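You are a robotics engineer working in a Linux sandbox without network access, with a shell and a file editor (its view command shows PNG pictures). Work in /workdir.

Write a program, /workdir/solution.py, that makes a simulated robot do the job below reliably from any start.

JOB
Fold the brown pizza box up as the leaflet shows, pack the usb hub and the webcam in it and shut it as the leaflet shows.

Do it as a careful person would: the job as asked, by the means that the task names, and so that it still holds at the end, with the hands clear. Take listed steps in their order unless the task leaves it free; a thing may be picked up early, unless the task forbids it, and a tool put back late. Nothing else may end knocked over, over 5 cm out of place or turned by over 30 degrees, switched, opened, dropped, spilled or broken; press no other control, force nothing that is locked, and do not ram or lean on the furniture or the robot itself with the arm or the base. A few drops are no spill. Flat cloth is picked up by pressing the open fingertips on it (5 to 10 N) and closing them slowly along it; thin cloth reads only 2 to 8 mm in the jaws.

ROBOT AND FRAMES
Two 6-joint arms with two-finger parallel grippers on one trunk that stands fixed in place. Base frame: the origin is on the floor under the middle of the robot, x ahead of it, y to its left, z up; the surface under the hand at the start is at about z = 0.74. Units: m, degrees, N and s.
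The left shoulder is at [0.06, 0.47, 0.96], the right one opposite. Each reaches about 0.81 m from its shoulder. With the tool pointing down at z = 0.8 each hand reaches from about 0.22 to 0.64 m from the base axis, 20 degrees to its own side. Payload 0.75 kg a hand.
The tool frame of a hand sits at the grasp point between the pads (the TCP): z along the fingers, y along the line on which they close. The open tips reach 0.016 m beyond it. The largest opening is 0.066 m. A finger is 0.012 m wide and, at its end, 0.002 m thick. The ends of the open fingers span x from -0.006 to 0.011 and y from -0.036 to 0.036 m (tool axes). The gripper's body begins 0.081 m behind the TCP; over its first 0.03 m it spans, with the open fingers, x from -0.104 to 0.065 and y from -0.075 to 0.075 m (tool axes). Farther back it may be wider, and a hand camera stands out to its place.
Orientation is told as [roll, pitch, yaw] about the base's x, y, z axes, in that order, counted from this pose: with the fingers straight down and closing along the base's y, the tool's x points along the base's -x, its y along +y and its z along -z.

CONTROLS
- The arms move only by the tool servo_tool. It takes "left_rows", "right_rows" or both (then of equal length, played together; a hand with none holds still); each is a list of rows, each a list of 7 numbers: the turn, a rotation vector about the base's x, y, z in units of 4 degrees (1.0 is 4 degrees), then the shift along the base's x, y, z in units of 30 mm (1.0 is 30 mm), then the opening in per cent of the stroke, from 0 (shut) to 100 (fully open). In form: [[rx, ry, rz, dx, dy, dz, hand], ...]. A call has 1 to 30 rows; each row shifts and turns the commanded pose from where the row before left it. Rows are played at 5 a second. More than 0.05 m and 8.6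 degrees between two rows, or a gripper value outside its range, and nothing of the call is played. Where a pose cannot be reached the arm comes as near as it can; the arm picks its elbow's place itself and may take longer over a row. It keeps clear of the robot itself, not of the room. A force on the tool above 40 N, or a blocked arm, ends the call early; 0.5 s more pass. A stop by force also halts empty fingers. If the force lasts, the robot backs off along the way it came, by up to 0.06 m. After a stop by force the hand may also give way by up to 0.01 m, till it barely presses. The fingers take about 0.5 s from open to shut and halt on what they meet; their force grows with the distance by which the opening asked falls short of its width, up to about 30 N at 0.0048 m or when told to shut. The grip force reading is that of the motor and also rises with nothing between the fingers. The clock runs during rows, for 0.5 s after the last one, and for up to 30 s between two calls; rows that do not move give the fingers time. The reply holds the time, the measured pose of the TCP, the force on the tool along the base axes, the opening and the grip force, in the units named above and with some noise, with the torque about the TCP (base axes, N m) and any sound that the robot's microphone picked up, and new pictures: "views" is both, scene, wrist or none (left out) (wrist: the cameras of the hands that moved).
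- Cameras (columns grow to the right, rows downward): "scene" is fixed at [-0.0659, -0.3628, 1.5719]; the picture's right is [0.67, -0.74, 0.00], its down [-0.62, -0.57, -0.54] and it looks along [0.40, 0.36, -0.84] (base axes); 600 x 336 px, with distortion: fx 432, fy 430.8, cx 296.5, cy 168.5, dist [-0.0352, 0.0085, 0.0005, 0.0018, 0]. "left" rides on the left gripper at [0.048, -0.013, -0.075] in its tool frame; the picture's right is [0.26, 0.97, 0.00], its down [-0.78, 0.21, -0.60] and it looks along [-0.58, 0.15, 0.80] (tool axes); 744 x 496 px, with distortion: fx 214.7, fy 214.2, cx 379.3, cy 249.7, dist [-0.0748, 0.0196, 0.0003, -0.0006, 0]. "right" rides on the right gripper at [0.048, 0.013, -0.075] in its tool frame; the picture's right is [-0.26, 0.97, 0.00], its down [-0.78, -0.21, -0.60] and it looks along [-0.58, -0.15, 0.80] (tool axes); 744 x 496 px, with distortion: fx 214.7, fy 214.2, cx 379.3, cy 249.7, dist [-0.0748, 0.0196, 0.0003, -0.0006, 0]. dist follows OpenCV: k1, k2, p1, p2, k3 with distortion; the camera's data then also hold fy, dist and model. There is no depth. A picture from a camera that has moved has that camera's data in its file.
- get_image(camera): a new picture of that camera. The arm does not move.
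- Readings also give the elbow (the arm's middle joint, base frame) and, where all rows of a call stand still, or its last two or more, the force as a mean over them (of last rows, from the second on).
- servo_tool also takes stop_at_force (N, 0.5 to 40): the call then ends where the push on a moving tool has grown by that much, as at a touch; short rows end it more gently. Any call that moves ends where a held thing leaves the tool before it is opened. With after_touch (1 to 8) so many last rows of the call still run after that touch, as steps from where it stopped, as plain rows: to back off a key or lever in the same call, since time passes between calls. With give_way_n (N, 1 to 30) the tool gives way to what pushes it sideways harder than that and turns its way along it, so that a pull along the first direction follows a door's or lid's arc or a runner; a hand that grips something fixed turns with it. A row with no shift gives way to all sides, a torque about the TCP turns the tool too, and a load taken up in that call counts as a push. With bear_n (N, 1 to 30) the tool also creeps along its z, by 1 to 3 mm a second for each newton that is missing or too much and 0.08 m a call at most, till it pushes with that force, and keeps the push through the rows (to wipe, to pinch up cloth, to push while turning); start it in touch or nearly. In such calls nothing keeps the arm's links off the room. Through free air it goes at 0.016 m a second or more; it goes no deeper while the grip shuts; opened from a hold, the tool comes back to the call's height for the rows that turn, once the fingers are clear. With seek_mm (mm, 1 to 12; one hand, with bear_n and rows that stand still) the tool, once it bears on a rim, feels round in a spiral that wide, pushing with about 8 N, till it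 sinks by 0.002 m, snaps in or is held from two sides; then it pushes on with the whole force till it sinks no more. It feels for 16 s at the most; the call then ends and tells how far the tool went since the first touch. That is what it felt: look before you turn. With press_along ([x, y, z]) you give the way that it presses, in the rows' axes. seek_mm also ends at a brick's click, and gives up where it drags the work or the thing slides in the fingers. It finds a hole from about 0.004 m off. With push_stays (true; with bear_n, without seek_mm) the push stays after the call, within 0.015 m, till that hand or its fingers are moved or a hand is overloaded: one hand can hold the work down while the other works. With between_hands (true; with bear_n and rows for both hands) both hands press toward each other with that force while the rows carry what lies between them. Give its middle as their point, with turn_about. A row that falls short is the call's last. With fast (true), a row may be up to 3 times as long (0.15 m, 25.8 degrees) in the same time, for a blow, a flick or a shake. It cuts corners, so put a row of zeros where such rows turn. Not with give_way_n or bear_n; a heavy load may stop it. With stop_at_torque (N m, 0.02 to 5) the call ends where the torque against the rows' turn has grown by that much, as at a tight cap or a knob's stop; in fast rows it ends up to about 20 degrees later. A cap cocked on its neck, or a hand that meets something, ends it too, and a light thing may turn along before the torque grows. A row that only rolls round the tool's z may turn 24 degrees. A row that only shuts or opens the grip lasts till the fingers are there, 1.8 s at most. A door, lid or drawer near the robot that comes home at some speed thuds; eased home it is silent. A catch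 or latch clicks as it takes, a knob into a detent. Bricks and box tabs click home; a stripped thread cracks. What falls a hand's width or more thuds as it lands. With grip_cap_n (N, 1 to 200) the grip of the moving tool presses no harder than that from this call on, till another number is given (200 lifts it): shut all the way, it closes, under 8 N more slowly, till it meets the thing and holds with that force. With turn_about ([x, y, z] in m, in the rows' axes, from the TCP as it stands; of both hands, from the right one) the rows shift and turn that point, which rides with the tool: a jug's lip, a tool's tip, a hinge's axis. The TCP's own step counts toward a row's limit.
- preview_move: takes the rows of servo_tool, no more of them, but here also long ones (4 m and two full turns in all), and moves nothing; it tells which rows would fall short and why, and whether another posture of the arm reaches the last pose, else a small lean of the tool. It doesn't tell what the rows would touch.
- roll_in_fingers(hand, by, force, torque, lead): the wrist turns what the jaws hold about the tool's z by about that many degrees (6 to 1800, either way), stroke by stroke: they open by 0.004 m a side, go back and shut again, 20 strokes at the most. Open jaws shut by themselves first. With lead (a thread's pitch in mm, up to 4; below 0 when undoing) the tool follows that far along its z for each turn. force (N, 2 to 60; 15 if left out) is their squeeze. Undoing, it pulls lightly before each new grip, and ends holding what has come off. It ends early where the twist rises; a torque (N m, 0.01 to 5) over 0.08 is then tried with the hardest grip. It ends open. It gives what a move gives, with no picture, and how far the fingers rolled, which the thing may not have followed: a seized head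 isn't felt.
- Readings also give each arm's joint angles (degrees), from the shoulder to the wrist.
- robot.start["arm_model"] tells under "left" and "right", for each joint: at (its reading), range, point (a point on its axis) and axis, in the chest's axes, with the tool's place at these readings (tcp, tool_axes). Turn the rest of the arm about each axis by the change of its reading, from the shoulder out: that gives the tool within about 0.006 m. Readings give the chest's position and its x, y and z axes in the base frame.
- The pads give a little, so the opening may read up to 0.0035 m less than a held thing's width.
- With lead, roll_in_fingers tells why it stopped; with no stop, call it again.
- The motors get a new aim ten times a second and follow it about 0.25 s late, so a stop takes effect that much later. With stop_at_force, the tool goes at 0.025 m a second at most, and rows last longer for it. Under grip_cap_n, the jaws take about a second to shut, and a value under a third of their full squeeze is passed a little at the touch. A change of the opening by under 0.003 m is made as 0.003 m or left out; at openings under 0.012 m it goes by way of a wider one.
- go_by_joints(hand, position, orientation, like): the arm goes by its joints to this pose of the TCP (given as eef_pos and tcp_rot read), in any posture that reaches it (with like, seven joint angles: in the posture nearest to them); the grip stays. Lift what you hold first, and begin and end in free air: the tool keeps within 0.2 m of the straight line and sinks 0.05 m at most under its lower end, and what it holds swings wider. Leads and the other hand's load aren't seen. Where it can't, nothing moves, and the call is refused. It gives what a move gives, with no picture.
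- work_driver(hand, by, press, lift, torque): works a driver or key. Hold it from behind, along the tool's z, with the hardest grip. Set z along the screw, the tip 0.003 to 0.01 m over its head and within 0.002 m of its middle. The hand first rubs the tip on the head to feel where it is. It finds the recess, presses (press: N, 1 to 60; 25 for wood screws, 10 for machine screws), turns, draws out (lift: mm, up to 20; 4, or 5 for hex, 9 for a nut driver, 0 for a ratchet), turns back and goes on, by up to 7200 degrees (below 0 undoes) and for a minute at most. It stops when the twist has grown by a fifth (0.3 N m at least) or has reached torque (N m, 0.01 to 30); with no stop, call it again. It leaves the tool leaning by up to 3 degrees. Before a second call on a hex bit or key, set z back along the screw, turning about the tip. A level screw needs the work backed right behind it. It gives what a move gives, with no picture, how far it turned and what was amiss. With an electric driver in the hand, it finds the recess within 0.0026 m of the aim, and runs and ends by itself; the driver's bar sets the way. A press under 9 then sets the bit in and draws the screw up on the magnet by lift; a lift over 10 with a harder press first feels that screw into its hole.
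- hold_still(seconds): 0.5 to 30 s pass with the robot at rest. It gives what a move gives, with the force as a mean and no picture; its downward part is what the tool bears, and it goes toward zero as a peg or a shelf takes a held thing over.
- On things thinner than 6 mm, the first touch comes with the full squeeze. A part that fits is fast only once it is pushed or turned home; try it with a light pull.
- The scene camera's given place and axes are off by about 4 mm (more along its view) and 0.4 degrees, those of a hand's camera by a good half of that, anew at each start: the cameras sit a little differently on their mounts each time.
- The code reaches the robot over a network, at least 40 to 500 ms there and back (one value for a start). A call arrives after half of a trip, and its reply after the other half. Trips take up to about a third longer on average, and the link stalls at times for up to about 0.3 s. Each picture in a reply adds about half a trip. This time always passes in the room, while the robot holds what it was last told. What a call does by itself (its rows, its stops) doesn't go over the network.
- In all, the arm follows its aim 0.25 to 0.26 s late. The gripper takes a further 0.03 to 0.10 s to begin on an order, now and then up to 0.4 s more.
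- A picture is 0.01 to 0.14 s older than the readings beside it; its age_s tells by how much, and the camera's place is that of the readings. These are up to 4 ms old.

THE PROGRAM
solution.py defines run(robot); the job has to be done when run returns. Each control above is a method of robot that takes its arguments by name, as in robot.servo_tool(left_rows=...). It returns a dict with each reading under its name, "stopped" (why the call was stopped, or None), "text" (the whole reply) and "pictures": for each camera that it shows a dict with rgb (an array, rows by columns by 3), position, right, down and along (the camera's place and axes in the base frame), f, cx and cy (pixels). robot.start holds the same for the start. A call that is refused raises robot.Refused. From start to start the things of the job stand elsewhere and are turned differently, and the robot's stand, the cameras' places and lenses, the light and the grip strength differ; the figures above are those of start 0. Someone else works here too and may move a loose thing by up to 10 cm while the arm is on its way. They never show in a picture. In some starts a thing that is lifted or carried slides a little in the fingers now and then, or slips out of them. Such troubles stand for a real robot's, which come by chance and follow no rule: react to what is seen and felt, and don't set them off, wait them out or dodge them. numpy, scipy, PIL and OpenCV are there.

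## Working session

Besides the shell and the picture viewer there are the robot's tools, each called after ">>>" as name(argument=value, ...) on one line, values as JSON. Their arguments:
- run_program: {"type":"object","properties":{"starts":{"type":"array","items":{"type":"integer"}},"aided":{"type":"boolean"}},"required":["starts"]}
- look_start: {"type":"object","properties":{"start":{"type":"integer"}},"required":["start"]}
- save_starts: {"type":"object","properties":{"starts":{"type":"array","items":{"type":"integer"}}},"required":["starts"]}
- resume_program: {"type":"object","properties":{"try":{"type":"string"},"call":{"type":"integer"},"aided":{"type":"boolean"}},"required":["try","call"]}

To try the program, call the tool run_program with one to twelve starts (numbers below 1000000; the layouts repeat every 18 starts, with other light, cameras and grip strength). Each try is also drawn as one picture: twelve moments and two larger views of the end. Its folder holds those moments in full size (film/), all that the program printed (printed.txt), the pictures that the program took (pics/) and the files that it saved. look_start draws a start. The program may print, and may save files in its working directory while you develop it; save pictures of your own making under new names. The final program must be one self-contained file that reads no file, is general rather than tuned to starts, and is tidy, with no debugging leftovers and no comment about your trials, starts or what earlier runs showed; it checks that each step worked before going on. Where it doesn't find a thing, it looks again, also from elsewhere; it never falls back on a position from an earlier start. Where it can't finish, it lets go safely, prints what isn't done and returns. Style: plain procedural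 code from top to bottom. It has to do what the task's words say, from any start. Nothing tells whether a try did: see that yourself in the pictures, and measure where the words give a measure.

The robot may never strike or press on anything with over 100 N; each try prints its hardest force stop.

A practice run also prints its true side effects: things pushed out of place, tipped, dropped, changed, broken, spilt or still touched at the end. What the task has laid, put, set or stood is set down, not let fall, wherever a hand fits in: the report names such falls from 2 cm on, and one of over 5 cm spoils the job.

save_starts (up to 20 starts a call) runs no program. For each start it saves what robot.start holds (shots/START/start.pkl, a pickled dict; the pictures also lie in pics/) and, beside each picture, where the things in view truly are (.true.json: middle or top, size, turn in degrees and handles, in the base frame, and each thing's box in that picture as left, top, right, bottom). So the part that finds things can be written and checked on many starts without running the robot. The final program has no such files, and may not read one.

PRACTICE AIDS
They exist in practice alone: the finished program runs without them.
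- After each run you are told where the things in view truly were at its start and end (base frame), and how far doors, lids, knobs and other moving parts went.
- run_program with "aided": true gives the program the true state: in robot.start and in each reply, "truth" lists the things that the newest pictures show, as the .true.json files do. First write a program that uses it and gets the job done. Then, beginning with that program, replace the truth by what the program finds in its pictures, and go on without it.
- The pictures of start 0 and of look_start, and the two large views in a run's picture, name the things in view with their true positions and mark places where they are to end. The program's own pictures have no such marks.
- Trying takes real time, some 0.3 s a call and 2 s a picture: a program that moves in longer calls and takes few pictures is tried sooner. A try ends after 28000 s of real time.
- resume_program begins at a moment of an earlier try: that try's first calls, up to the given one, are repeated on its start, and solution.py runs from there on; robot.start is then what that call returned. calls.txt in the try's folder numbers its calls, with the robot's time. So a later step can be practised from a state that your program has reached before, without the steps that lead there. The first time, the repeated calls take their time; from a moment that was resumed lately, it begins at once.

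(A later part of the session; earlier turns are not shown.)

```bash
cd /workdir/dev; cat model.py arm.py
```

```text
import math
import re
import numpy as np
import cv2
from scipy.spatial.transform import Rotation as Rot

TABLE = 0.74
CARD = 0.003


def mirrored(half):
    return half + [(-x, y) for x, y in half[::-1]]


def make_panels():
    """Panel: parent, a point of its crease, the crease's axis and its outline, in mm on the flat blank."""
    panels = {'base': (None, (0, 0), (1, 0), mirrored([(81.5, -81.5), (81.5, 81.5)]))}
    panels['front'] = ('base', (0, -81.5), (-1, 0), mirrored([(82, -133.5), (82, -81.5)]))
    panels['top'] = ('front', (0, -132.6), (-1, 0), mirrored([(78.5, -139.3), (78.5, -133.5)]))
    panels['inner'] = ('top', (0, -139.3), (-1, 0),
                       mirrored([(27, -188), (28.5, -191), (60, -191), (61.5, -188), (75, -188), (78.5, -139.3)]))
    panels['back'] = ('base', (0, 81.5), (1, 0), mirrored([(82, 81.5), (82, 133.5)]))
    panels['lid'] = ('back', (0, 132.6), (1, 0), mirrored([(77.3, 133.5), (77.3, 286.2)]))
    panels['flap'] = ('lid', (0, 286.2), (1, 0), mirrored([(72, 286.2), (60.5, 328.5)]))
    for tag, s in (('+', 1), ('-', -1)):
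        def flip(points):
            return [(s * x, y) for x, y in points][::s]
        panels['side' + tag] = ('base', (81.5 * s, 0), (0, -s), flip([(81.5, -78.3), (132.5, -78.3), (132.5, 78.3), (81.5, 78.3)]))
        panels['fear' + tag] = ('side' + tag, (0, -78.1), (-1, 0),
                                flip([(84.7, -138.3), (120, -138.3), (130.5, -119), (130.5, -78.3), (84.7, -78.3)]))
        panels['bear' + tag] = ('side' + tag, (0, 78.1), (1, 0),
                                flip([(84.7, 78.3), (130.5, 78.3), (130.5, 117.5), (120.5, 136.5), (84.7, 136.5)]))
        panels['wing' + tag] = ('lid', (77 * s, 0), (0, -s),
                                flip([(77.3, 139.3), (80, 139.5), (94, 146), (107.5, 161), (120, 187), (120, 263.5), (77.3, 280)]))
    return panels


PANELS = make_panels()
NAMES = list(PANELS)
HINGES = NAMES[1:]
SLOTS = [[(x0, -77.6), (x0, -73), (x1, -73), (x1, -77.6)] for x0, x1 in ((26.3, 62.7), (-62.7, -26.3))]


def flat_labels():
    """A map of the flat blank in half millimetres that holds each panel's index, else -1."""
    labels = np.full((1100, 600), -1, np.int32)
    shapes = [(i, PANELS[n][3]) for i, n in enumerate(NAMES)] + [(-1, s) for s in SLOTS]
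    for i, outline in shapes:
        cv2.fillPoly(labels, [np.round((np.array(outline) + (150, 200)) * 2).astype(np.int32)], i)
    return labels


LABELS = flat_labels()


def label_at(xy):
    col = np.clip(np.round(xy[..., 0] * 2000 + 300), 0, 599).astype(int)
    row = np.clip(np.round(xy[..., 1] * 2000 + 400), 0, 1099).astype(int)
    return LABELS[row, col]


def edge_samples(step=5.0):
    """Points along all outlines: panel, place, direction, and the panel across the crease (or -1)."""
    rows = []
    shapes = [(i, PANELS[n][3]) for i, n in enumerate(NAMES)] + [(0, s if s[0][0] < s[2][0] else s[::-1]) for s in SLOTS]
    for i, outline in shapes:
        for a, b in zip(np.array(outline, float), np.roll(np.array(outline, float), -1, 0)):
            length = np.linalg.norm(b - a)
            if length < 8:
                continue
            n = max(1, int((length - 4) / step))
            for t in 2 + (np.arange(n) + 0.5) / n * (length - 4):
                rows.append([i, *(a + (b - a) * t / length) / 1000, *(b - a) / length])
    rows = np.array(rows)
    panel, place, along = rows[:, 0].astype(int), rows[:, 1:3], rows[:, 3:5]
    across = label_at(place + 0.001 * np.c_[along[:, 1], -along[:, 0]])
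    joined = [k >= 0 and (PANELS[NAMES[k]][0] == NAMES[i] or PANELS[NAMES[i]][0] == NAMES[k]) for i, k in zip(panel, across)]
    return panel, place, along, np.where(joined, across, -1)


E_PANEL, E_PLACE, E_ALONG, E_ACROSS = edge_samples()


def turn(axis, degrees):
    axis = np.asarray(axis, float)
    return Rot.from_rotvec(axis / np.linalg.norm(axis) * math.radians(degrees)).as_matrix()


def panel_frames(box, angles):
    """For each panel the turn and shift that take its flat mid-plane to its place in the base frame."""
    frames = {'base': (turn((0, 0, 1), box[2]), np.array([box[0], box[1], TABLE + CARD / 2]))}
    for name in HINGES:
        parent, point, axis, _ = PANELS[name]
        R, p = frames[parent]
        fold = turn((*axis, 0), angles[name])
        point = np.array([*point, 0]) / 1000
        frames[name] = (R @ fold, p + R @ (point - fold @ point))
    return np.array([frames[n][0] for n in NAMES]), np.array([frames[n][1] for n in NAMES])


def cast(frames, origin, rays):
    """The first panel that each ray meets, and after how many ray lengths."""
    Rs, ps = frames
    o = np.einsum('kji,kj->ki', Rs, origin - ps)
    d = np.einsum('kji,nj->kni', Rs, rays)
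    t = -o[:, 2:3] / np.where(np.abs(d[..., 2]) < 1e-9, 1e-9, d[..., 2])
    hit = (label_at(o[:, None, :2] + t[..., None] * d[..., :2]) == np.arange(len(Rs))[:, None]) & (t > 0)
    t = np.where(hit, t, np.inf)
    return np.where(hit.any(0), t.argmin(0), -1), t.min(0)


def project(cam, points):
    d = np.asarray(points, float) - cam['position']
    z = d @ cam['along']
    x, y = d @ cam['right'] / np.maximum(z, 1e-4), d @ cam['down'] / np.maximum(z, 1e-4)
    k1, k2, p1, p2, k3 = cam['dist']
    r2 = np.minimum(x * x + y * y, 9)
    s = 1 + r2 * (k1 + r2 * (k2 + r2 * k3))
    u = x * s + 2 * p1 * x * y + p2 * (r2 + 2 * x * x)
    v = y * s + 2 * p2 * x * y + p1 * (r2 + 2 * y * y)
    uv = np.stack([cam['f'] * u + cam['cx'], cam['fy'] * v + cam['cy']], -1)
    return np.where(((z < 0.005) | (r2 >= 9))[..., None], -1e4, uv)


def rays_of(cam, uv):
    K = np.array([[cam['f'], 0, cam['cx']], [0, cam['fy'], cam['cy']], [0, 0, 1.0]])
    xy = cv2.undistortPointsIter(np.asarray(uv, float).reshape(-1, 1, 2), K, np.asarray(cam['dist'], float), None, None,
                                 (cv2.TERM_CRITERIA_COUNT, 12, 0)).reshape(-1, 2)
    return xy[:, :1] * cam['right'] + xy[:, 1:] * cam['down'] + cam['along']

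DOWN = np.diag([-1.0, 1.0, -1.0])
JOINTS = [0, 1, 3, 4, 5, 6]


def from_angles(roll, pitch, yaw):
    return Rot.from_euler('xyz', [roll, pitch, yaw], degrees=True).as_matrix() @ DOWN


def rotvec(R):
    return Rot.from_matrix(R).as_rotvec()


def from_rotvec(v):
    return Rot.from_rotvec(v).as_matrix()


def spin(axis, radians):
    x, y, z = axis
    K = np.array([[0, -z, y], [z, 0, -x], [-y, x, 0]])
    return np.eye(3) + math.sin(radians) * K + (1 - math.cos(radians)) * K @ K


class Arm:
    """The chain of one arm in the base frame; joint angles are in radians."""

    def __init__(self, start, hand):
        model, chest = start['arm_model'][hand], np.array(start['chest position'])
        axes = np.array(start['chest axes'], float)
        self.zero = np.radians(model['at'])[JOINTS]
        self.limits = np.radians(model['range'])[JOINTS]
        self.points = np.array(model['point'])[JOINTS] @ axes + chest
        self.axes = np.array(model['axis'])[JOINTS] @ axes
        self.axes /= np.linalg.norm(self.axes, axis=1)[:, None]
        self.tcp = np.array(model['tcp']) @ axes + chest
        self.tool = Rot.from_matrix((np.array(model['tool_axes']) @ axes).T).as_matrix()

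    def forward(self, q):
        """The TCP, the tool's axes, the Jacobian and the joints' places."""
        R, p, axes, points = np.eye(3), np.zeros(3), [], []
        for axis, point, angle in zip(self.axes, self.points, q - self.zero):
            axes.append(R @ axis)
            points.append(p + R @ point)
            R = R @ spin(axis, angle)
            p = points[-1] - R @ point
        tcp = p + R @ self.tcp
        axes, points = np.array(axes), np.array(points)
        return tcp, R @ self.tool, np.r_[np.cross(axes, tcp - points).T, axes.T], points

    def solve(self, p, R, q):
        """Joint angles near q for this pose, and how far (m) they miss it."""
        for _ in range(40):
            at, axes, J, _ = self.forward(q)
            miss = np.r_[p - at, 0.2 * rotvec(R @ axes.T)]
            if np.linalg.norm(miss) < 5e-5:
                break
            J = J * np.array([1, 1, 1, 0.2, 0.2, 0.2])[:, None]
            step = np.linalg.solve(J.T @ J + 1e-5 * np.eye(6), J.T @ miss)
            q = np.clip(q + step * min(1, 0.4 / np.abs(step).max()), self.limits[:, 0], self.limits[:, 1])
        return q, np.linalg.norm(miss)
```

```bash
cd /workdir/dev; cat see.py
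```

```text
HANDS = ('left', 'right')
BOX, FOLDS = slice(0, 3), slice(3, 17)
ERRORS = {'left': slice(17, 41), 'right': slice(41, 65), 'scene': slice(65, 71)}
# A hand's errors: joint zeros, turn and shift of the shoulder, of the camera on its mount, and a local rest.
HAND_SPREAD = np.array([0.02, 0.03, 0.03, 0.04, 0.04, 0.04] + [0.012] * 3 + [0.006] * 3
                       + [0.004] * 3 + [0.002] * 3 + [0.003] * 3 + [0.0007] * 3)
SPREAD = np.r_[np.zeros(17), HAND_SPREAD, HAND_SPREAD, [0.007] * 3, [0.004] * 3]


class World:
    """One estimate with its covariance: the box's x, y and yaw, its folds, and the errors of arms and cameras."""
    x = np.zeros(len(SPREAD))
    cov = np.diag(SPREAD ** 2)
    white = {}


def doubt(index, spread, value=None):
    """Forgets what is known of some entries, but for a value and its spread."""
    index = np.arange(len(World.x))[index]
    World.cov[index, :] = 0
    World.cov[:, index] = 0
    World.cov[index, index] = np.square(spread)
    if value is not None:
        World.x[index] = value


def loosen(index, spread):
    index = np.arange(len(World.x))[index]
    World.cov[index, index] += np.square(spread)


def slot(hinge):
    return FOLDS.start + HINGES.index(hinge)


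def fold(hinge):
    return World.x[slot(hinge)]


def frames_now(**folds):
    return panel_frames(World.x[BOX], dict(zip(HINGES, World.x[FOLDS]), **folds))


def true_tool(hand, q):
    """Where the TCP truly is at these joint readings, the tool's axes and the Jacobian."""
    arm, e = Robot.arms[hand], World.x[ERRORS[hand]]
    p, R, J, _ = arm.forward(q + e[:6])
    stand = from_rotvec(e[6:9])
    return arm.points[1] + stand @ (p - arm.points[1]) + e[9:12] + e[21:24], from_rotvec(e[18:21]) @ stand @ R, J


def descends(name, hinge):
    return name == hinge or (name != 'base' and descends(PANELS[name][0], hinge))


CARRIES = np.array([[descends(n, h) for h in HINGES] for n in NAMES])


def learn_white(name, cam):
    """The colour of the table in this camera, from the commonest bright tint on the table's plane."""
    h, w = cam['rgb'].shape[:2]
    v, u = np.mgrid[2:h:5, 2:w:5].reshape(2, -1)
    rays = rays_of(cam, np.c_[u, v])
    spot = cam['position'] + rays * ((TABLE - cam['position'][2]) / np.minimum(rays[:, 2:], -1e-3))
    colour = cv2.blur(cam['rgb'], (5, 5))[v, u].astype(float) + 1
    keep = (spot[:, 0] > 0.15) & (spot[:, 0] < 0.65) & (np.abs(spot[:, 1] - 0.1) < 0.5)
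    colour = colour[keep]
    colour = colour[colour[:, 2] >= np.percentile(colour[:, 2], 85)]
    World.white[name] = np.median(colour / colour[:, 1:2], 0)


def prepare(name, reply):
    """A camera's picture in a reply, with maps of how brown and how light each pixel is."""
    cam = reply['pictures'][name]
    rgb = cv2.GaussianBlur(cam['rgb'].astype(np.float32), (0, 0), 0.8) / World.white[name].astype(np.float32)
    view = dict(cam, name=name, balanced=rgb, tint=rgb[..., 0] - rgb[..., 2], light=rgb.mean(2))
    if name in HANDS:
        p, R = read_pose(name, reply)
        view['q'] = read_joints(name, reply)
        view['mount'] = R.T @ np.array([cam['position'] - p, cam['right'], cam['down'], cam['along']]).T
    return view


def cardness(tint, light):
    """+1 on card, -1 on bright grey, 0 where it is too dark to tell."""
    return np.clip((tint / (light + 2) - 0.2) / 0.12, -1, 1) * np.clip((light - 38) / 14, 0, 1)


def sample(image, uv):
    flat = uv.reshape(-1, uv.shape[-2], 2).astype(np.float32)
    out = cv2.remap(image, flat[..., 0], flat[..., 1], cv2.INTER_LINEAR, borderMode=cv2.BORDER_CONSTANT, borderValue=0)
    return out.reshape(uv.shape[:-1] + image.shape[2:])


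def true_camera(view):
    """The camera as estimated; 'levers' tells how each of its errors turns and shifts it."""
    e = World.x[ERRORS[view['name']]]
    if view['name'] == 'scene':
        place, axes = view['position'] + e[3:], from_rotvec(e[:3]) @ np.array([view['right'], view['down'], view['along']]).T
        levers = np.eye(6)
    else:
        p, R, J = true_tool(view['name'], view['q'])
        place, axes = p + R @ (view['mount'][:, 0] + e[15:18]), R @ from_rotvec(e[12:15]) @ view['mount'][:, 1:]
        eye, none = np.eye(3), np.zeros((3, 3))
        shoulder = Robot.arms[view['name']].points[1]
        levers = np.block([[J[3:], eye, none, R, none, eye, none],
                           [J[:3] + np.cross(J[3:].T, place - p).T, np.cross(eye, place - shoulder).T, eye, none, R,
                            np.cross(eye, place - p).T, eye]])
    return dict(view, position=place, right=axes[:, 0], down=axes[:, 1], along=axes[:, 2], levers=levers)


def table_map(view, image, height=TABLE, step=0.004):
    """An image laid onto a level plane; rows run along x from 0, columns along y from -0.5."""
    x, y = np.mgrid[0:0.8:step, -0.5:0.75:step]
    return sample(image, project(true_camera(view), np.stack([x, y, np.full_like(x, height)], -1)))


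def find_blank(views):
    """Slides and turns the blank's outline over the brown on the table; gives the share that fits."""
    step, half = 0.004, 90
    seen = np.clip(sum(table_map(v, cardness(v['tint'], v['light']), TABLE + CARD) for v in views), -1, 1)
    seen = cv2.copyMakeBorder(seen, half, half, half, half, cv2.BORDER_CONSTANT, value=0)
    grid = np.moveaxis(np.mgrid[-half:half + 1, -half:half + 1], 0, -1) * step
    best = (-1, None)
    for yaw in range(-180, 180, 3):
        inside = (label_at(grid @ turn((0, 0, 1), yaw)[:2, :2]) >= 0).astype(np.float32)
        shape = 2 * inside - cv2.dilate(inside, np.ones((9, 9)))
        score = cv2.matchTemplate(seen, shape, cv2.TM_CCORR) / np.abs(shape).sum()
        i, j = np.unravel_index(score.argmax(), score.shape)
        if score[i, j] > best[0]:
            best = (score[i, j], np.array([i * step, j * step - 0.5, yaw]))
    doubt(BOX, (0.012, 0.012, 3), best[1])
    return best[0]


def visible_edges(cam, frames):
    """The model's edge points that this camera sees: panel, place, pixel, outward normal and kind.

    Kind 0 stands against something else than card, 1 against card, and 2 is a crease that is nearly flat."""
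    Rs, ps = frames
    R, eye = Rs[E_PANEL], cam['position']
    mid = ps[E_PANEL] + np.einsum('nij,nj->ni', R[:, :, :2], E_PLACE)
    along = np.einsum('nij,nj->ni', R[:, :, :2], E_ALONG)
    face = R[:, :, 2] * np.sign(np.einsum('ni,ni->n', R[:, :, 2], eye - mid))[:, None]
    out = np.cross(along, R[:, :, 2])
    sight = (eye - mid) / np.linalg.norm(eye - mid, axis=1)[:, None]
    crease = E_ACROSS >= 0
    shows_cut = (np.einsum('ni,ni->n', out, sight) > 0) & ~crease
    point = mid + face * np.where(shows_cut, -CARD / 2, CARD / 2)[:, None]
    uv = project(cam, point)
    tangent = project(cam, point + 0.001 * along) - uv
    size = np.linalg.norm(tangent, axis=1)
    normal = np.c_[tangent[:, 1], -tangent[:, 0]] / np.maximum(size, 1e-6)[:, None]
    normal *= np.sign(np.einsum('ni,ni->n', normal, project(cam, point + 0.001 * out) - uv) + 1e-12)[:, None]
    h, w = cam['rgb'].shape[:2]
    ok = (uv[:, 0] > 4) & (uv[:, 0] < w - 5) & (uv[:, 1] > 4) & (uv[:, 1] < h - 5) & (size > 0.15)
    index = np.flatnonzero(ok)
    if len(index) == 0:
        return index, point[index], uv[index], normal[index], index
    first, reach = cast(frames, eye, mid[index] - 0.0015 * out[index] - eye)
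    shown = (first == E_PANEL[index]) | ((1 - reach) * np.linalg.norm(mid[index] - eye, axis=1) < 0.0025)
    beyond, _ = cast(frames, eye, rays_of(cam, uv[index] + 3 * normal[index]))
    bend = np.einsum('ni,ni->n', R[index, :, 2], Rs[E_ACROSS[index], :, 2])
    kind = np.where(beyond < 0, 0, np.where(crease[index] & (bend > 0.95), 2, 1))
    twice = crease[index] & (beyond == E_ACROSS[index]) & (E_ACROSS[index] > E_PANEL[index])
    keep = shown & ~twice
    index = index[keep]
    return E_PANEL[index], point[index], uv[index], normal[index], kind[keep]


def edge_strength(view, uv, normal, kind, reach):
    """How much the picture looks like each edge, at each whole pixel along its normal."""
    offsets = np.arange(-reach - 4, reach + 5)
    tangent = np.c_[-normal[:, 1], normal[:, 0]]
    spots = uv[:, None, None] + normal[:, None, None] * offsets[:, None] + tangent[:, None, None] * np.array([-2, 0, 2])[:, None, None]
    tint, light = sample(view['tint'], spots).mean(1), sample(view['light'], spots).mean(1)
    n = 2 * reach + 1

    def at(a, shift):
        return a[:, 4 + shift:4 + shift + n]
    card = cardness(tint, light)
    inner, outer = (at(card, -3) + at(card, -4)) / 2, np.minimum(at(card, 2), np.minimum(at(card, 3), at(card, 4)))
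    against_table = (at(tint, -1) - at(tint, 1)) / (0.2 * at(light, -3) + 4) * np.clip(inner * 2, 0, 1) * np.clip(-outer * 2, 0, 1)
    both = np.clip(2 * np.minimum(at(card, -3), at(card, 3)), 0, 1)
    against_card = np.abs(at(light, -1) - at(light, 1)) / (0.1 * at(light, 0) + 3) * both
    line = (np.minimum(at(light, -4), at(light, 4)) - at(light, 0)) / (0.08 * at(light, 0) + 2) * both
    return np.choose(kind[:, None], [against_table, against_card, line])


def match_edges(cam, frames, reach):
    """For each visible edge point, how far along its normal the picture has that edge, and how surely."""
    panel, point, uv, normal, kind = visible_edges(cam, frames)
    if len(panel) == 0:
        return panel, point, uv, normal, np.zeros(0), np.zeros(0)
    strength = edge_strength(cam, uv, normal, kind, reach + 1)
    offsets = np.arange(-reach, reach + 1)
    peaks = (strength[:, 1:-1] >= strength[:, :-2]) & (strength[:, 1:-1] >= strength[:, 2:])
    best = (np.minimum(strength[:, 1:-1], 1) * peaks * (1 - 0.5 * np.abs(offsets) / reach)).argmax(1)
    rows = np.arange(len(best))
    a, b, c = strength[rows, best], strength[rows, best + 1], strength[rows, best + 2]
    offset = offsets[best] + np.clip(0.5 * (a - c) / np.minimum(a - 2 * b + c, -1e-6), -0.5, 0.5)
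    sure = np.clip((b - 0.25) / 0.4, 0, 1) * peaks[rows, best] * np.choose(kind, [1.0, 0.5 * (reach <= 8), 0.3 * (reach <= 4)])
    return panel, point, uv, normal, offset, sure


def hinge_lines(frames):
    Rs, ps = frames
    axes = np.array([Rs[NAMES.index(h)] @ (*PANELS[h][2], 0) for h in HINGES])
    points = np.array([ps[NAMES.index(h)] + Rs[NAMES.index(h)] @ (*PANELS[h][1], 0) / 1000 for h in HINGES])
    return axes, points


def fit(views, reaches=(16, 10, 6, 4, 3, 3)):
    """Updates the estimate till the model's edges lie on those of the pictures.

    Gives how many edge points agree at the end, and how many were in sight."""
    prior, size = World.x.copy(), len(World.x)
    for reach in reaches:
        frames = frames_now()
        axes, pivots = hinge_lines(frames)
        blocks = []
        for view in views:
            cam = true_camera(view)
            panel, point, uv, normal, offset, sure = match_edges(cam, frames, reach)
            pull = np.stack([np.einsum('ni,ni->n', project(cam, point + 1e-4 * e) - uv, normal) / 1e-4 for e in np.eye(3)], 1)
            J = np.zeros((len(panel), size))
            J[:, :2] = pull[:, :2]
            J[:, 2] = np.radians(np.cross(point - (*World.x[:2], 0), pull)[:, 2])
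            J[:, FOLDS] = np.radians(np.einsum('nhi,hi->nh', np.cross(point[:, None] - pivots, pull[:, None]), axes)) * CARRIES[panel]
            J[:, ERRORS[view['name']]] = -np.c_[np.cross(point - cam['position'], pull), pull] @ cam['levers']
            blocks.append((J, offset, sure))
        J, offset, sure = (np.concatenate(b) for b in zip(*blocks))
        miss = offset
        offset = offset + J @ (World.x - prior)
        for scale in (reach, reach / 2, reach / 4, max(reach / 6, 0.8)):
            weight = sure / (1 + (miss / scale) ** 2) ** 2 / (1 + reach / 3) ** 2
            cov = np.linalg.solve(np.eye(size) + World.cov @ (J.T @ (J * weight[:, None])), World.cov)
            change = cov @ (J.T @ (weight * offset))
            miss = offset - J @ change
        World.x = prior + change
    World.cov = (cov + cov.T) / 2
    return float(np.sum(sure * (np.abs(miss) < 1.5))), len(sure)


FINGER_OUTLINE = np.array([(-12.57, 2.87, -19), (-0.79, -0.23, 15.52), (9.0, 0.2, 16.56), (16.27, 15.09, -19)]) / 1000


def seat_camera(view, opening):
    """Finds how a hand's camera sits on its mount from the outline of the open fingers in its picture."""
    shares = (np.linspace(0.05, 0.9, 12), np.linspace(0.25, 0.75, 5), np.linspace(0.1, 0.95, 12))
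    half = np.array([(a + (b - a) * t + (0, opening / 2, 0), (b - a) / np.linalg.norm(b - a))
                     for a, b, ts in zip(FINGER_OUTLINE, FINGER_OUTLINE[1:], shares) for t in ts])
    points, along = np.r_[half, half * (1, -1, 1)].transpose(1, 0, 2)
    middles = np.sign(points) * (0, opening / 2 + 0.003, 0) + (0.004, 0, 0)
    spread, e = HAND_SPREAD[12:18], np.zeros(6)

    def pixels(e, points):
        right, down, ahead = (from_rotvec(e[:3]) @ view['mount'][:, 1:]).T
        return project(dict(view, position=view['mount'][:, 0] + e[3:], right=right, down=down, along=ahead), points)
    for reach in (14, 10, 6, 4, 3, 3):
        uv = pixels(e, points)
        normal = (pixels(e, points + 0.001 * along) - uv)[:, ::-1] * (1, -1)
        normal *= (np.sign(np.sum((uv - pixels(e, middles)) * normal, 1)) / np.linalg.norm(normal, axis=1))[:, None]
        offsets = np.arange(-reach, reach + 0.1, 0.25)
        light = sample(view['light'], uv[:, None] + normal[:, None] * offsets[:, None])
        rise = light[:, 4:] - light[:, :-4]
        J = np.stack([np.sum((pixels(e + 1e-5 * k, points) - uv) * normal, 1) / 1e-5 for k in np.eye(6)], 1)
        miss = offsets[2:-2][rise.argmax(1)]
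        offset, sure = miss + J @ e, np.clip((rise.max(1) - 4) / 8, 0, 1)
        for scale in (reach, reach / 2, max(reach / 4, 0.7)):
            weight = sure / (1 + (miss / scale) ** 2) ** 2
            cov = np.linalg.inv(np.diag(spread ** -2.0) + J.T @ (J * weight[:, None]))
            e = cov @ (J.T @ (weight * offset))
            miss = offset - J @ e
    if np.sum(sure * (np.abs(miss) < 1)) > 0.4 * len(points):
        index = np.arange(12, 18) + ERRORS[view['name']].start
        World.x[index], World.cov[np.ix_(index, index)] = e, cov
```

```bash
cd /workdir/dev; cat move.py steps.py
```

```text
FRICTION = np.radians([0.15, 0.75, 0.34, 0.18, 0.25, 0.2])
STIFFNESS = np.array([50.0, 230.0, 200.0, 40.0, 150.0, 30.0])
TIP = np.array([0.004, 0.0, 0.016])
STROKE = 0.066


class Trouble(Exception):
    """A step could not be done."""


class Robot:
    """The link to the robot, its last reply, and for each hand what it was last told."""
    link, reply = None, None
    arms, command, aim, way, bias, grip, force = {}, {}, {}, {}, {}, {}, {}


def read_pose(hand, reply):
    return np.array(reply[hand + '_eef_pos'], float), from_angles(*reply[hand + '_tcp_rot'])


def read_joints(hand, reply):
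    return Robot.arms[hand].solve(*read_pose(hand, reply), np.radians(reply[hand + '_joint angles'])[JOINTS])[0]


def connect(robot):
    Robot.link, Robot.reply = robot, robot.start
    for hand in HANDS:
        Robot.arms[hand] = Arm(robot.start, hand)
        Robot.grip[hand] = min(100.0, 100 * robot.start[hand + '_gripper_width'] / STROKE)
        Robot.bias[hand] = np.zeros(6)
        resync(hand)


def resync(hand):
    Robot.command[hand] = read_pose(hand, Robot.reply)
    Robot.aim[hand] = read_joints(hand, Robot.reply)
    Robot.way[hand], Robot.force[hand] = np.zeros(6), np.zeros(3)


def tip_now(hand):
    """The point between the fingertips' ends and the tool's axes, as they truly are."""
    p, R, _ = true_tool(hand, read_joints(hand, Robot.reply))
    return p + R @ TIP, R


def joints_for(hand, tip, R, q):
    """Joint readings near q that truly put the fingertips at this pose, and how far (m) they miss it."""
    arm, e = Robot.arms[hand], World.x[ERRORS[hand]]
    stand = from_rotvec(e[6:9])
    p = arm.points[1] + stand.T @ (tip - R @ TIP - arm.points[1] - e[9:12] - e[21:24])
    q, miss = arm.solve(p, stand.T @ from_rotvec(-e[18:21]) @ R, q + e[:6])
    return q - e[:6], miss


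def aimed_tip(hand):
    p, R, _ = true_tool(hand, Robot.aim[hand])
    return p + R @ TIP, R


def commands_along(hand, path):
    """Poses to command for a list of (joints, force on the work, opening); each joint is led by its friction and its load."""
    arm, poses = Robot.arms[hand], []
    for q, force, grip in path:
        Robot.way[hand] = np.clip(Robot.way[hand] + (q - Robot.aim[hand]) / np.radians(0.15), -1, 1)
        load = arm.forward(q)[2][:3].T @ force / STIFFNESS
        poses.append((*arm.forward(q + Robot.way[hand] * FRICTION - Robot.bias[hand] + load)[:2], grip))
        Robot.aim[hand], Robot.force[hand], Robot.grip[hand] = q, force, grip
    return poses


def row_to(hand, p, R, grip):
    """The row that takes the commanded pose toward this one, as far as one row may."""
    shift, swing = p - Robot.command[hand][0], rotvec(R @ Robot.command[hand][1].T)
    share = 1 / max(1, np.linalg.norm(shift) / 0.048, np.linalg.norm(swing) / 0.147)
    Robot.command[hand] = Robot.command[hand][0] + share * shift, from_rotvec(share * swing) @ Robot.command[hand][1]
    return [float(v) for v in (*np.degrees(share * swing) / 4, *share * shift / 0.03, grip)]


def play(hand, path, views=None, **options):
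    """Plays a path. It goes on where only the card has left the jaws; any other stop is trouble."""
    poses = commands_along(hand, path)
    while poses:
        count = math.ceil(len(poses) / math.ceil(len(poses) / 30))
        call = {hand + '_rows': [row_to(hand, *target) for target in poses[:count]]}
        if views and count == len(poses):
            call['views'] = views
        Robot.reply = Robot.link.servo_tool(**call, **options)
        trace({hand: path}, call)
        stop = Robot.reply['stopped'] or ''
        if 'left the tool' in stop:
            Robot.command[hand] = read_pose(hand, Robot.reply)
            count = max(1, min(int(re.search(r'row (\d+)', stop)[1]) - 1, len(poses) - 1))
        elif stop or 'out of reach' in Robot.reply['text']:
            resync(hand)
            raise Trouble('a move was cut short: %s' % (stop or 'out of reach'))
        poses = poses[count:]


def line(hand, stations, speed=0.06):
    """A path through stations: dicts with any of tip, axes, force, grip, rows and speed.

    Its stretches are straight; those to a station with 'swing' are straight in the joints."""
    q, force, grip = Robot.aim[hand], Robot.force[hand], Robot.grip[hand]
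    p, R, _ = true_tool(hand, q)
    tip, path = p + R @ TIP, []
    for station in stations:
        to_R = station.get('axes', R)
        to_tip = np.array(station.get('tip', tip), float) - station.get('back', 0) * to_R[:, 2] + station.get('shift', 0)
        to_force, grip = np.array(station.get('force', force), float), station.get('grip', grip)
        swing = rotvec(to_R @ R.T)
        if station.get('swing'):
            goal = posture_for(hand, to_tip, to_R)
            if goal is None:
                raise Trouble('the %s hand cannot reach %s' % (hand, np.round(to_tip, 3)))
            count = math.ceil(max(np.linalg.norm(to_tip - tip) / 0.03, np.linalg.norm(swing) / 0.11, np.abs(goal - q).max() / 0.13, 1))
            path += [(q + (goal - q) * k / count, to_force, grip) for k in range(1, count + 1)]
            q = goal
        else:
            length = max(np.linalg.norm(to_tip - tip), 0.2 * np.linalg.norm(swing))
            count = max(station.get('rows', 1), math.ceil(length / station.get('speed', speed) * 5))
            for t in np.arange(1, count + 1) / count:
                q, miss = joints_for(hand, tip + t * (to_tip - tip), from_rotvec(t * swing) @ R, q)
                if miss > 0.002 or q[4] < math.radians(8):
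                    raise Trouble('the %s hand cannot reach %s' % (hand, np.round(to_tip, 3)))
                path.append((q, force + t * (to_force - force), grip))
        tip, R, force = to_tip, to_R, to_force
    return path


def go(hand, stations, speed=0.06, **options):
    play(hand, line(hand, stations, speed), **options)


def posture_for(hand, tip, R):
    """Joint readings for a pose with the elbow up and the wrist bent the usual way, or None."""
    arm = Robot.arms[hand]
    wrist = tip - 0.216 * R[:, 2] - arm.points[1]
    q = np.array([math.atan2(wrist[1], wrist[0]) * arm.axes[0, 2], 0.4, 1.7, 0.0, 0.0, 0.0])
    for _ in range(8):
        _, _, J, points = arm.forward(q)
        levers = np.cross(J[3:, :3].T, points[4] - points[:3]).T
        q[:3] += np.clip(np.linalg.lstsq(levers, wrist + arm.points[1] - points[4], rcond=None)[0], -0.4, 0.4)
    _, straight, J, _ = arm.forward(q)
    local = straight.T @ R
    sense = np.sign(J[3:, 3:].T @ straight).T
    roll, bend, twist = Rot.from_matrix(local).as_euler('ZYZ')
    q[3:] = roll * sense[2, 0], bend * sense[1, 1], twist * sense[2, 2]
    q, miss = joints_for(hand, tip, R, np.clip(q, arm.limits[:, 0], arm.limits[:, 1]))
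    return q if miss < 0.001 and q[4] > math.radians(12) else None


def learn_bias(hand):
    """After a free move, takes what the joints lack of their aim into the next commands."""
    Robot.bias[hand] = Robot.bias[hand] + (read_joints(hand, Robot.reply) - Robot.aim[hand])
    Robot.aim[hand] = read_joints(hand, Robot.reply)


def settle(hand, station, within=0.0015, tries=2):
    """Corrects a hand in free air till its fingertips are at this station."""
    for _ in range(tries):
        learn_bias(hand)
        if np.linalg.norm(tip_now(hand)[0] - station['tip'] + station.get('back', 0) * station['axes'][:, 2]) < within:
            return
        go(hand, [station])
    learn_bias(hand)


def look(*cameras, reaches=(16, 10, 6, 4, 3, 3)):
    """Takes new pictures, where the last reply has none, and fits the estimate to them."""
    views = []
    for name in cameras:
        if name not in Robot.reply.get('pictures', {}):
            Robot.reply = dict(Robot.reply, pictures=dict(Robot.reply.get('pictures', {}), **Robot.link.get_image(camera=name)['pictures']))
        if name in HANDS:
            rest = slice(ERRORS[name].start + 18, ERRORS[name].stop)
            doubt(rest, HAND_SPREAD[18:], 0)
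        views.append(prepare(name, Robot.reply))
    result = fit(views, reaches)
    shown(views, result)
    return views


def axes_of(pointing, camera_side):
    """Tool axes with the fingers along pointing and the hand's camera toward camera_side."""
    z = np.asarray(pointing, float) / np.linalg.norm(pointing)
    y = np.cross(z, camera_side)
    y /= np.linalg.norm(y)
    return np.array([np.cross(y, z), y, z]).T


def box_axes():
    return turn((0, 0, 1), World.x[2])


def at(x, y, z):
    """A point given in mm from the middle of the box's floor on the table, in the base frame."""
    return np.array([World.x[0], World.x[1], TABLE]) + box_axes() @ (x, y, z) / 1000


def pose(x, y, z, lean=(0, 0), mount=(0, -1), finger=None, gap=66, **more):
    """A station in the box's frame: mm, degrees of lean toward X and Y, and the side of the hand's mount.

    With finger, the place is that of the fingertip on that side, at an opening of gap mm."""
    B = box_axes()
    R = axes_of(-B @ (*np.tan(np.radians(lean)), 1), -B @ (*mount, 0))
    tip = at(x, y, z)
    if finger is not None:
        tip = tip - np.sign(R[:, 1] @ B @ (*finger, 0)) * R[:, 1] * gap / 2000
    if 'force' in more:
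        more['force'] = B @ more['force']
    return dict(tip=tip, axes=R, **more)


NO_FORCE = np.zeros(3)
SIDE = {'left': 1, 'right': -1}
PARK = {'left': ((0.30, 0.36, 0.95), (0.4, -1, 0)), 'right': ((0.32, -0.25, 0.95), (0.4, 1, 0))}


def approach(hand, station, grip, back=0.07, **options):
    """Swings a hand to a place on the line of this station's fingers, short of it."""
    go(hand, [dict(station, swing=True, back=back, grip=grip, force=NO_FORCE)], **options)
    learn_bias(hand)


def withdraw(hand, back=0.08, **options):
    go(hand, [dict(force=NO_FORCE, rows=2), dict(back=0.015, speed=0.05), dict(back=back - 0.015)], 0.12, **options)
    learn_bias(hand)


def park(hand):
    tip, mount = PARK[hand]
    approach(hand, dict(tip=tip, axes=axes_of((0, 0, -1), -np.array(mount))), 100, back=0)


def hold_down(hand, x, y, lean, force=22):
    """Presses the blank onto the table with both fingertips."""
    def spot():
        return pose(x, y, 4.5, (0, lean), (0, -1 if hand == 'left' else 1))
    approach(hand, spot(), 80, views='wrist')
    peek(hand)
    go(hand, [dict(spot(), back=0.012, speed=0.1), spot(), dict(force=(0, 0, -force), rows=3)], 0.04)


def slide(hand, goal):
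    """Slides the blank to this x, y and yaw with a hand that holds it down."""
    (tip, R), press, start = aimed_tip(hand), Robot.force[hand], World.x[BOX].copy()
    change = np.asarray(goal) - start
    way = np.r_[change[:2], 0] / max(np.linalg.norm(change[:2]), 0.01)
    stations = []
    for t in (0.02, 0.25, 0.5, 0.75, 1):
        swing, middle = turn((0, 0, 1), t * change[2]), np.r_[start[:2], 0]
        stations.append(dict(tip=middle + np.r_[t * change[:2], 0] + swing @ (tip - middle), axes=swing @ R, force=press + 5 * way))
    go(hand, stations + [dict(force=press, rows=2)], 0.05, views='wrist')
    World.x[BOX] = goal
    peek(hand)


def shift_blank(*goal):
    hold_down('left', 0, 45, 10, 18)
    slide('left', goal)
    withdraw('left')


def straddle(hand, anchor, out, tilt, gap, **more):
    """A station with the inner fingertip at anchor and the hand leaning away from the outer one."""
    t = math.radians(tilt)
    across = math.cos(t) * out + (0, 0, math.sin(t))
    pointing = math.sin(t) * out - (0, 0, math.cos(t))
    side = np.cross((0, 0, 1), out)
    return dict(tip=anchor + across * gap / 2000, axes=axes_of(pointing, side * np.sign(side @ (-0.6, SIDE[hand], 0))), **more)


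def opening(hand):
    return Robot.reply[hand + '_gripper_width'] * 1000


def inner_tip(hand, out):
    tip, R = tip_now(hand)
    return tip - R[:, 1] * np.sign(R[:, 1] @ out) * opening(hand) / 2000


def edge_in_jaws(width, inboard, angle, tilt):
    """The gap (mm) at which the outer pad meets a panel's edge, and how far up the pad that is."""
    a, t = np.radians(angle - tilt), math.radians(tilt)
    across = width * np.cos(a) + 1.5 * np.sin(a) + inboard * math.cos(t) - 1.5 * math.sin(t)
    up = width * np.sin(a) - 1.5 * np.cos(a) - inboard * math.sin(t) - 1.5 * math.cos(t)
    return across - 0.08 * up, up


def roll_plan(width, inboard, rest, top, most):
    """Tilts and gaps that turn a panel up: its edge sticks to the outer pad till it is steep enough to slide."""
    height, plan = edge_in_jaws(width, inboard, rest, -3)[1], []
    for tilt in np.linspace(-3, top, round((top + 3) / 5) + 1):
        angles = tilt + np.arange(0, 86.0)
        gaps, heights = edge_in_jaws(width, inboard, angles, tilt)
        k = np.searchsorted(heights[:62], height)
        plan.append((tilt, gaps[k if k < 62 else -1]))
    if k > 52:
        angles = top + np.arange(86, most + 1.0 - top)
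        angle = math.radians(angles[edge_in_jaws(width, inboard, angles, top)[0] > -2][-1])
        plan.append((top, (1.5 + inboard * math.sin(angle) + 1.5 * math.cos(angle)) / math.sin(angle - math.radians(top))))
    return [(t0 + (t1 - t0) * k / n, g0 + (g1 - g0) * k / n) for (t0, g0), (t1, g1) in zip(plan, plan[1:])
            for n in [max(1, math.ceil((g0 - g1) / 5))] for k in range(1, n + 1)]


def pry(hand, crease, out, width, rest, inboard, top, most, hold, home):
    """One stroke: the inner fingertip pins the card by a crease, the outer one nips the panel beyond, and the hand rolls.

    Before it lets go, the inner fingertip draws the crease back toward home."""
    anchor = crease - inboard / 1000 * out

    def station(tilt, gap, **more):
        return straddle(hand, anchor + out * max(tilt, 0) * 0.0001, out, tilt, gap, **more)
    start, meet = station(-3, 66), edge_in_jaws(width, inboard, rest, -3)[0]
    stations = [dict(start, back=0.012 + width / 1000 * math.sin(math.radians(rest)), speed=0.1)]
    if rest < 5:
        go(hand, stations)
        settle(hand, stations.pop())
    stations += [dict(start, back=0.008, speed=0.08), dict(start, speed=0.04), dict(force=(0, 0, -18), rows=3)]
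    stations += [station(-3, gap, grip=gap / 0.66) for gap in np.arange(meet, 62, 6)[::-1]]
    if rest < 15:
        go(hand, stations + [dict(grip=(meet - 8) / 0.66), dict(rows=2)], grip_cap_n=8)
        stations, grip = [], opening(hand) - 1.5
        inboard += min(0, opening(hand) + 2.5 - meet)
    else:
        grip = meet - 4
        stations.append(dict(grip=grip / 0.66))
    if rest < 5:
        go(hand, [station(tilt, opening(hand)) for tilt in np.linspace(0, top, 7)] + [dict(rows=2)], 0.12)
    else:
        plan = roll_plan(width, inboard, rest, top, most)
        for tilt, gap in plan + plan[-1:]:
            stations.append(station(tilt, gap, grip=grip / 0.66))
            grip = gap - 4.5 if gap - 4.5 < grip - 3 else grip
        go(hand, stations + [dict(rows=2)], 0.15, grip_cap_n=200)
    if hold:
        Robot.reply = Robot.link.hold_still(seconds=hold)
    gaps = np.linspace(opening(hand), 66, 2 + int((66 - opening(hand)) / 8))
    stations = [station(top, gap, grip=last / 0.66, force=(0, 0, -12)) for gap, last in zip([*gaps[1:], 66], gaps)]
    stations += [station(tilt, 66) for tilt in np.linspace(top, 0, 5)[1:]]
    draw = (home - crease) * (1, 1, 0)
    if np.linalg.norm(draw) > 0.004:
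        stations.append(dict(shift=draw, force=4 * draw / np.linalg.norm(draw) + (0, 0, -12), speed=0.06))
    go(hand, stations + [dict(force=NO_FORCE, rows=2), dict(back=0.012), dict(back=0.058, speed=0.1)], 0.16, grip_cap_n=200, views='wrist')


# A crease's place for the strokes, the way to the panel's edge, the panel's width and how far it can be folded over.
CREASES = {'side+': ((81.5, 60), (1, 0), 51, 140), 'side-': ((-81.5, 60), (-1, 0), 51, 140), 'flap': ((0, 286.2), (0, 1), 42.3, 170),
           'wing+': ((77, 225), (1, 0), 43, 170), 'wing-': ((-77, 225), (-1, 0), 43, 170), 'inner': ((0, -139.3), (0, -1), 48.7, 90)}


def stand_up(hand, hinge, goal, hold=0):
    """Folds a panel up from the table, stroke by stroke, till it stays at this angle."""
    place, way, width, most = CREASES[hinge]
    out = box_axes() @ (*way, 0)
    approach(hand, straddle(hand, at(*place, 3) - 0.01 * out, out, -3, 66), 100, views='wrist')
    peek(hand)
    home = at(*place, 3) + 0.005 * out
    for _ in range(9):
        rest = fold(hinge)
        if rest > goal:
            return
        inboard = 7 if rest < 5 else min(61 - width * math.cos(math.radians(rest)), 26 if most < 150 else 0.85 * width)
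        top = 24 if rest < 5 else 46 if inboard < 30 else 38
        last = rest > 55
        pry(hand, at(*place, 3), box_axes() @ (*way, 0), width, rest, inboard, top, most, hold * last, home)
        peek(hand, **{hinge: 80 if last else 10 if rest < 5 else 30 if rest < 20 else 45 if rest < 35 else 68})
    raise Trouble('a panel does not stay up')


def ear_station(ear, angle, gap=None, radius=38, **more):
    """The inner fingertip on its arc round an ear's crease; the outer one stays outside the side wall."""
    s, e = (1 if '+' in ear else -1), (1 if ear[0] == 'b' else -1)
    a, b, lean = math.radians(87), math.radians(angle), math.radians(25)
    up, inward = np.array([s * math.cos(a), 0, math.sin(a)]), np.array([-s * math.sin(a), 0, math.cos(a)])
    depth = radius * math.sin(b)
    gap = float(np.clip(depth + 20, 0, 66)) if gap is None else gap
    tip = (s * 81.5, e * (78.1 + radius * math.cos(b)), 1.5) + 27 * up + (depth - gap / 2) * inward
    B = box_axes()
    return dict(tip=at(*tip), axes=axes_of(-B @ (math.cos(lean) * up + (0, e * math.sin(lean), 0)), B @ (0, e, 0)), grip=gap / 0.66, **more)


def tuck_ear(hand, ear):
    """Pushes an ear round its crease and squeezes it toward the side wall, so that it springs back square."""
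    approach(hand, ear_station(ear, -35), 0, back=0.05, views='wrist')
    peek(hand)
    settle(hand, ear_station(ear, -35, back=0.04))
    go(hand, [ear_station(ear, angle) for angle in range(-35, 156, 10)] + [ear_station(ear, 165, 12), dict(rows=3)], 0.06, views='wrist')
    peek(hand, **{ear: 168})
    go(hand, [ear_station(ear, angle) for angle in range(155, 60, -15)] + [dict(back=0.05)], 0.08, views='wrist')
    learn_bias(hand)
    peek(hand, **{ear: 88})


def on_chain(front, curl, radius):
    """A point (Y, Z) on the outer face of the inner wall, for a front wall and a roll folded by these angles."""
    f, m, c = np.radians([front, front + curl / 2, front + curl])
    return (np.array([-81.5, 1.5]) + 51.1 * np.array([-math.cos(f), math.sin(f)]) + 6.7 * np.array([-math.cos(m), math.sin(m)])
            + radius * np.array([-math.cos(c), math.sin(c)]) - 1.5 * np.array([math.sin(c), math.cos(c)]))


def front_station(point, lean, gap, finger, **more):
    """The right hand with its near (-1) or far (+1) fingertip at a point (Y, Z) before the front wall."""
    return pose(10, *point, (0, -lean), (1, 0), (0, finger), gap, grip=gap / 0.66, **more)


def raise_front():
    """Lifts the front wall, with its roll in line, on the ramp of the near finger's pad."""
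    curl, ramp = fold('top') + fold('inner'), np.array([-math.sin(math.radians(35)), math.cos(math.radians(35))])
    edge = on_chain(fold('front'), curl, 48.7)
    slack = (edge[1] - 2.5) / ramp[1]
    start = front_station(edge - slack * ramp - (10, 0), 30, 46, -1)
    approach('right', start, start['grip'], back=0.04)
    settle('right', dict(start, back=0.012))
    path = [front_station(on_chain(f, curl + 0.3 * f, 48.7) - slack * ramp + (2, 0), 30, 46, -1) for f in range(0, 81, 8)]
    go('right', [start] + path, 0.05, views='wrist')
    peek('right', front=80, top=15, inner=15)
    go('right', path[:4:-1] + [dict(shift=box_axes() @ (0, -0.025, 0)), dict(back=0.03)], 0.08, views='wrist')
    learn_bias('right')
    peek('right', front=40, top=4, inner=10)


def roll_front():
    """The far fingertip rolls the inner wall over and down, while the near finger backs the front wall."""
    front, curl = fold('front'), fold('top') + fold('inner')
    start = front_station(on_chain(front, curl, 30) - (22, 0), 35, 0, 1)
    approach('right', start, 0, back=0.04)
    settle('right', dict(start, back=0.02))
    stations = [start] + [front_station(on_chain(front + t * (90 - front), curl + t * (40 - curl), 30), 35, 0, 1) for t in np.linspace(0, 1, 7)[:-1]]
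    for curl in range(40, 181, 10):
        point, lean = on_chain(90, curl, 30), float(np.interp(curl, (60, 100, 150), (35, 22, 0)))
        behind = np.interp(curl, (60, 110), (-94, -84))
        stations.append(front_station(point, lean, (point[0] - behind) / math.cos(math.radians(lean)), 1))
        if curl in (90, 130, 160):
            go('right', stations, 0.05, views='wrist'); peek('right', 'left'); stations = []
    go('right', stations + [dict(grip=0), dict(rows=3)], 0.04, views='wrist'); peek('right', 'left')
    go('right', [dict(grip=50), dict(back=0.07)], 0.08, views='wrist')
    learn_bias('right')
    peek('right', front=90, top=90, inner=90)
```

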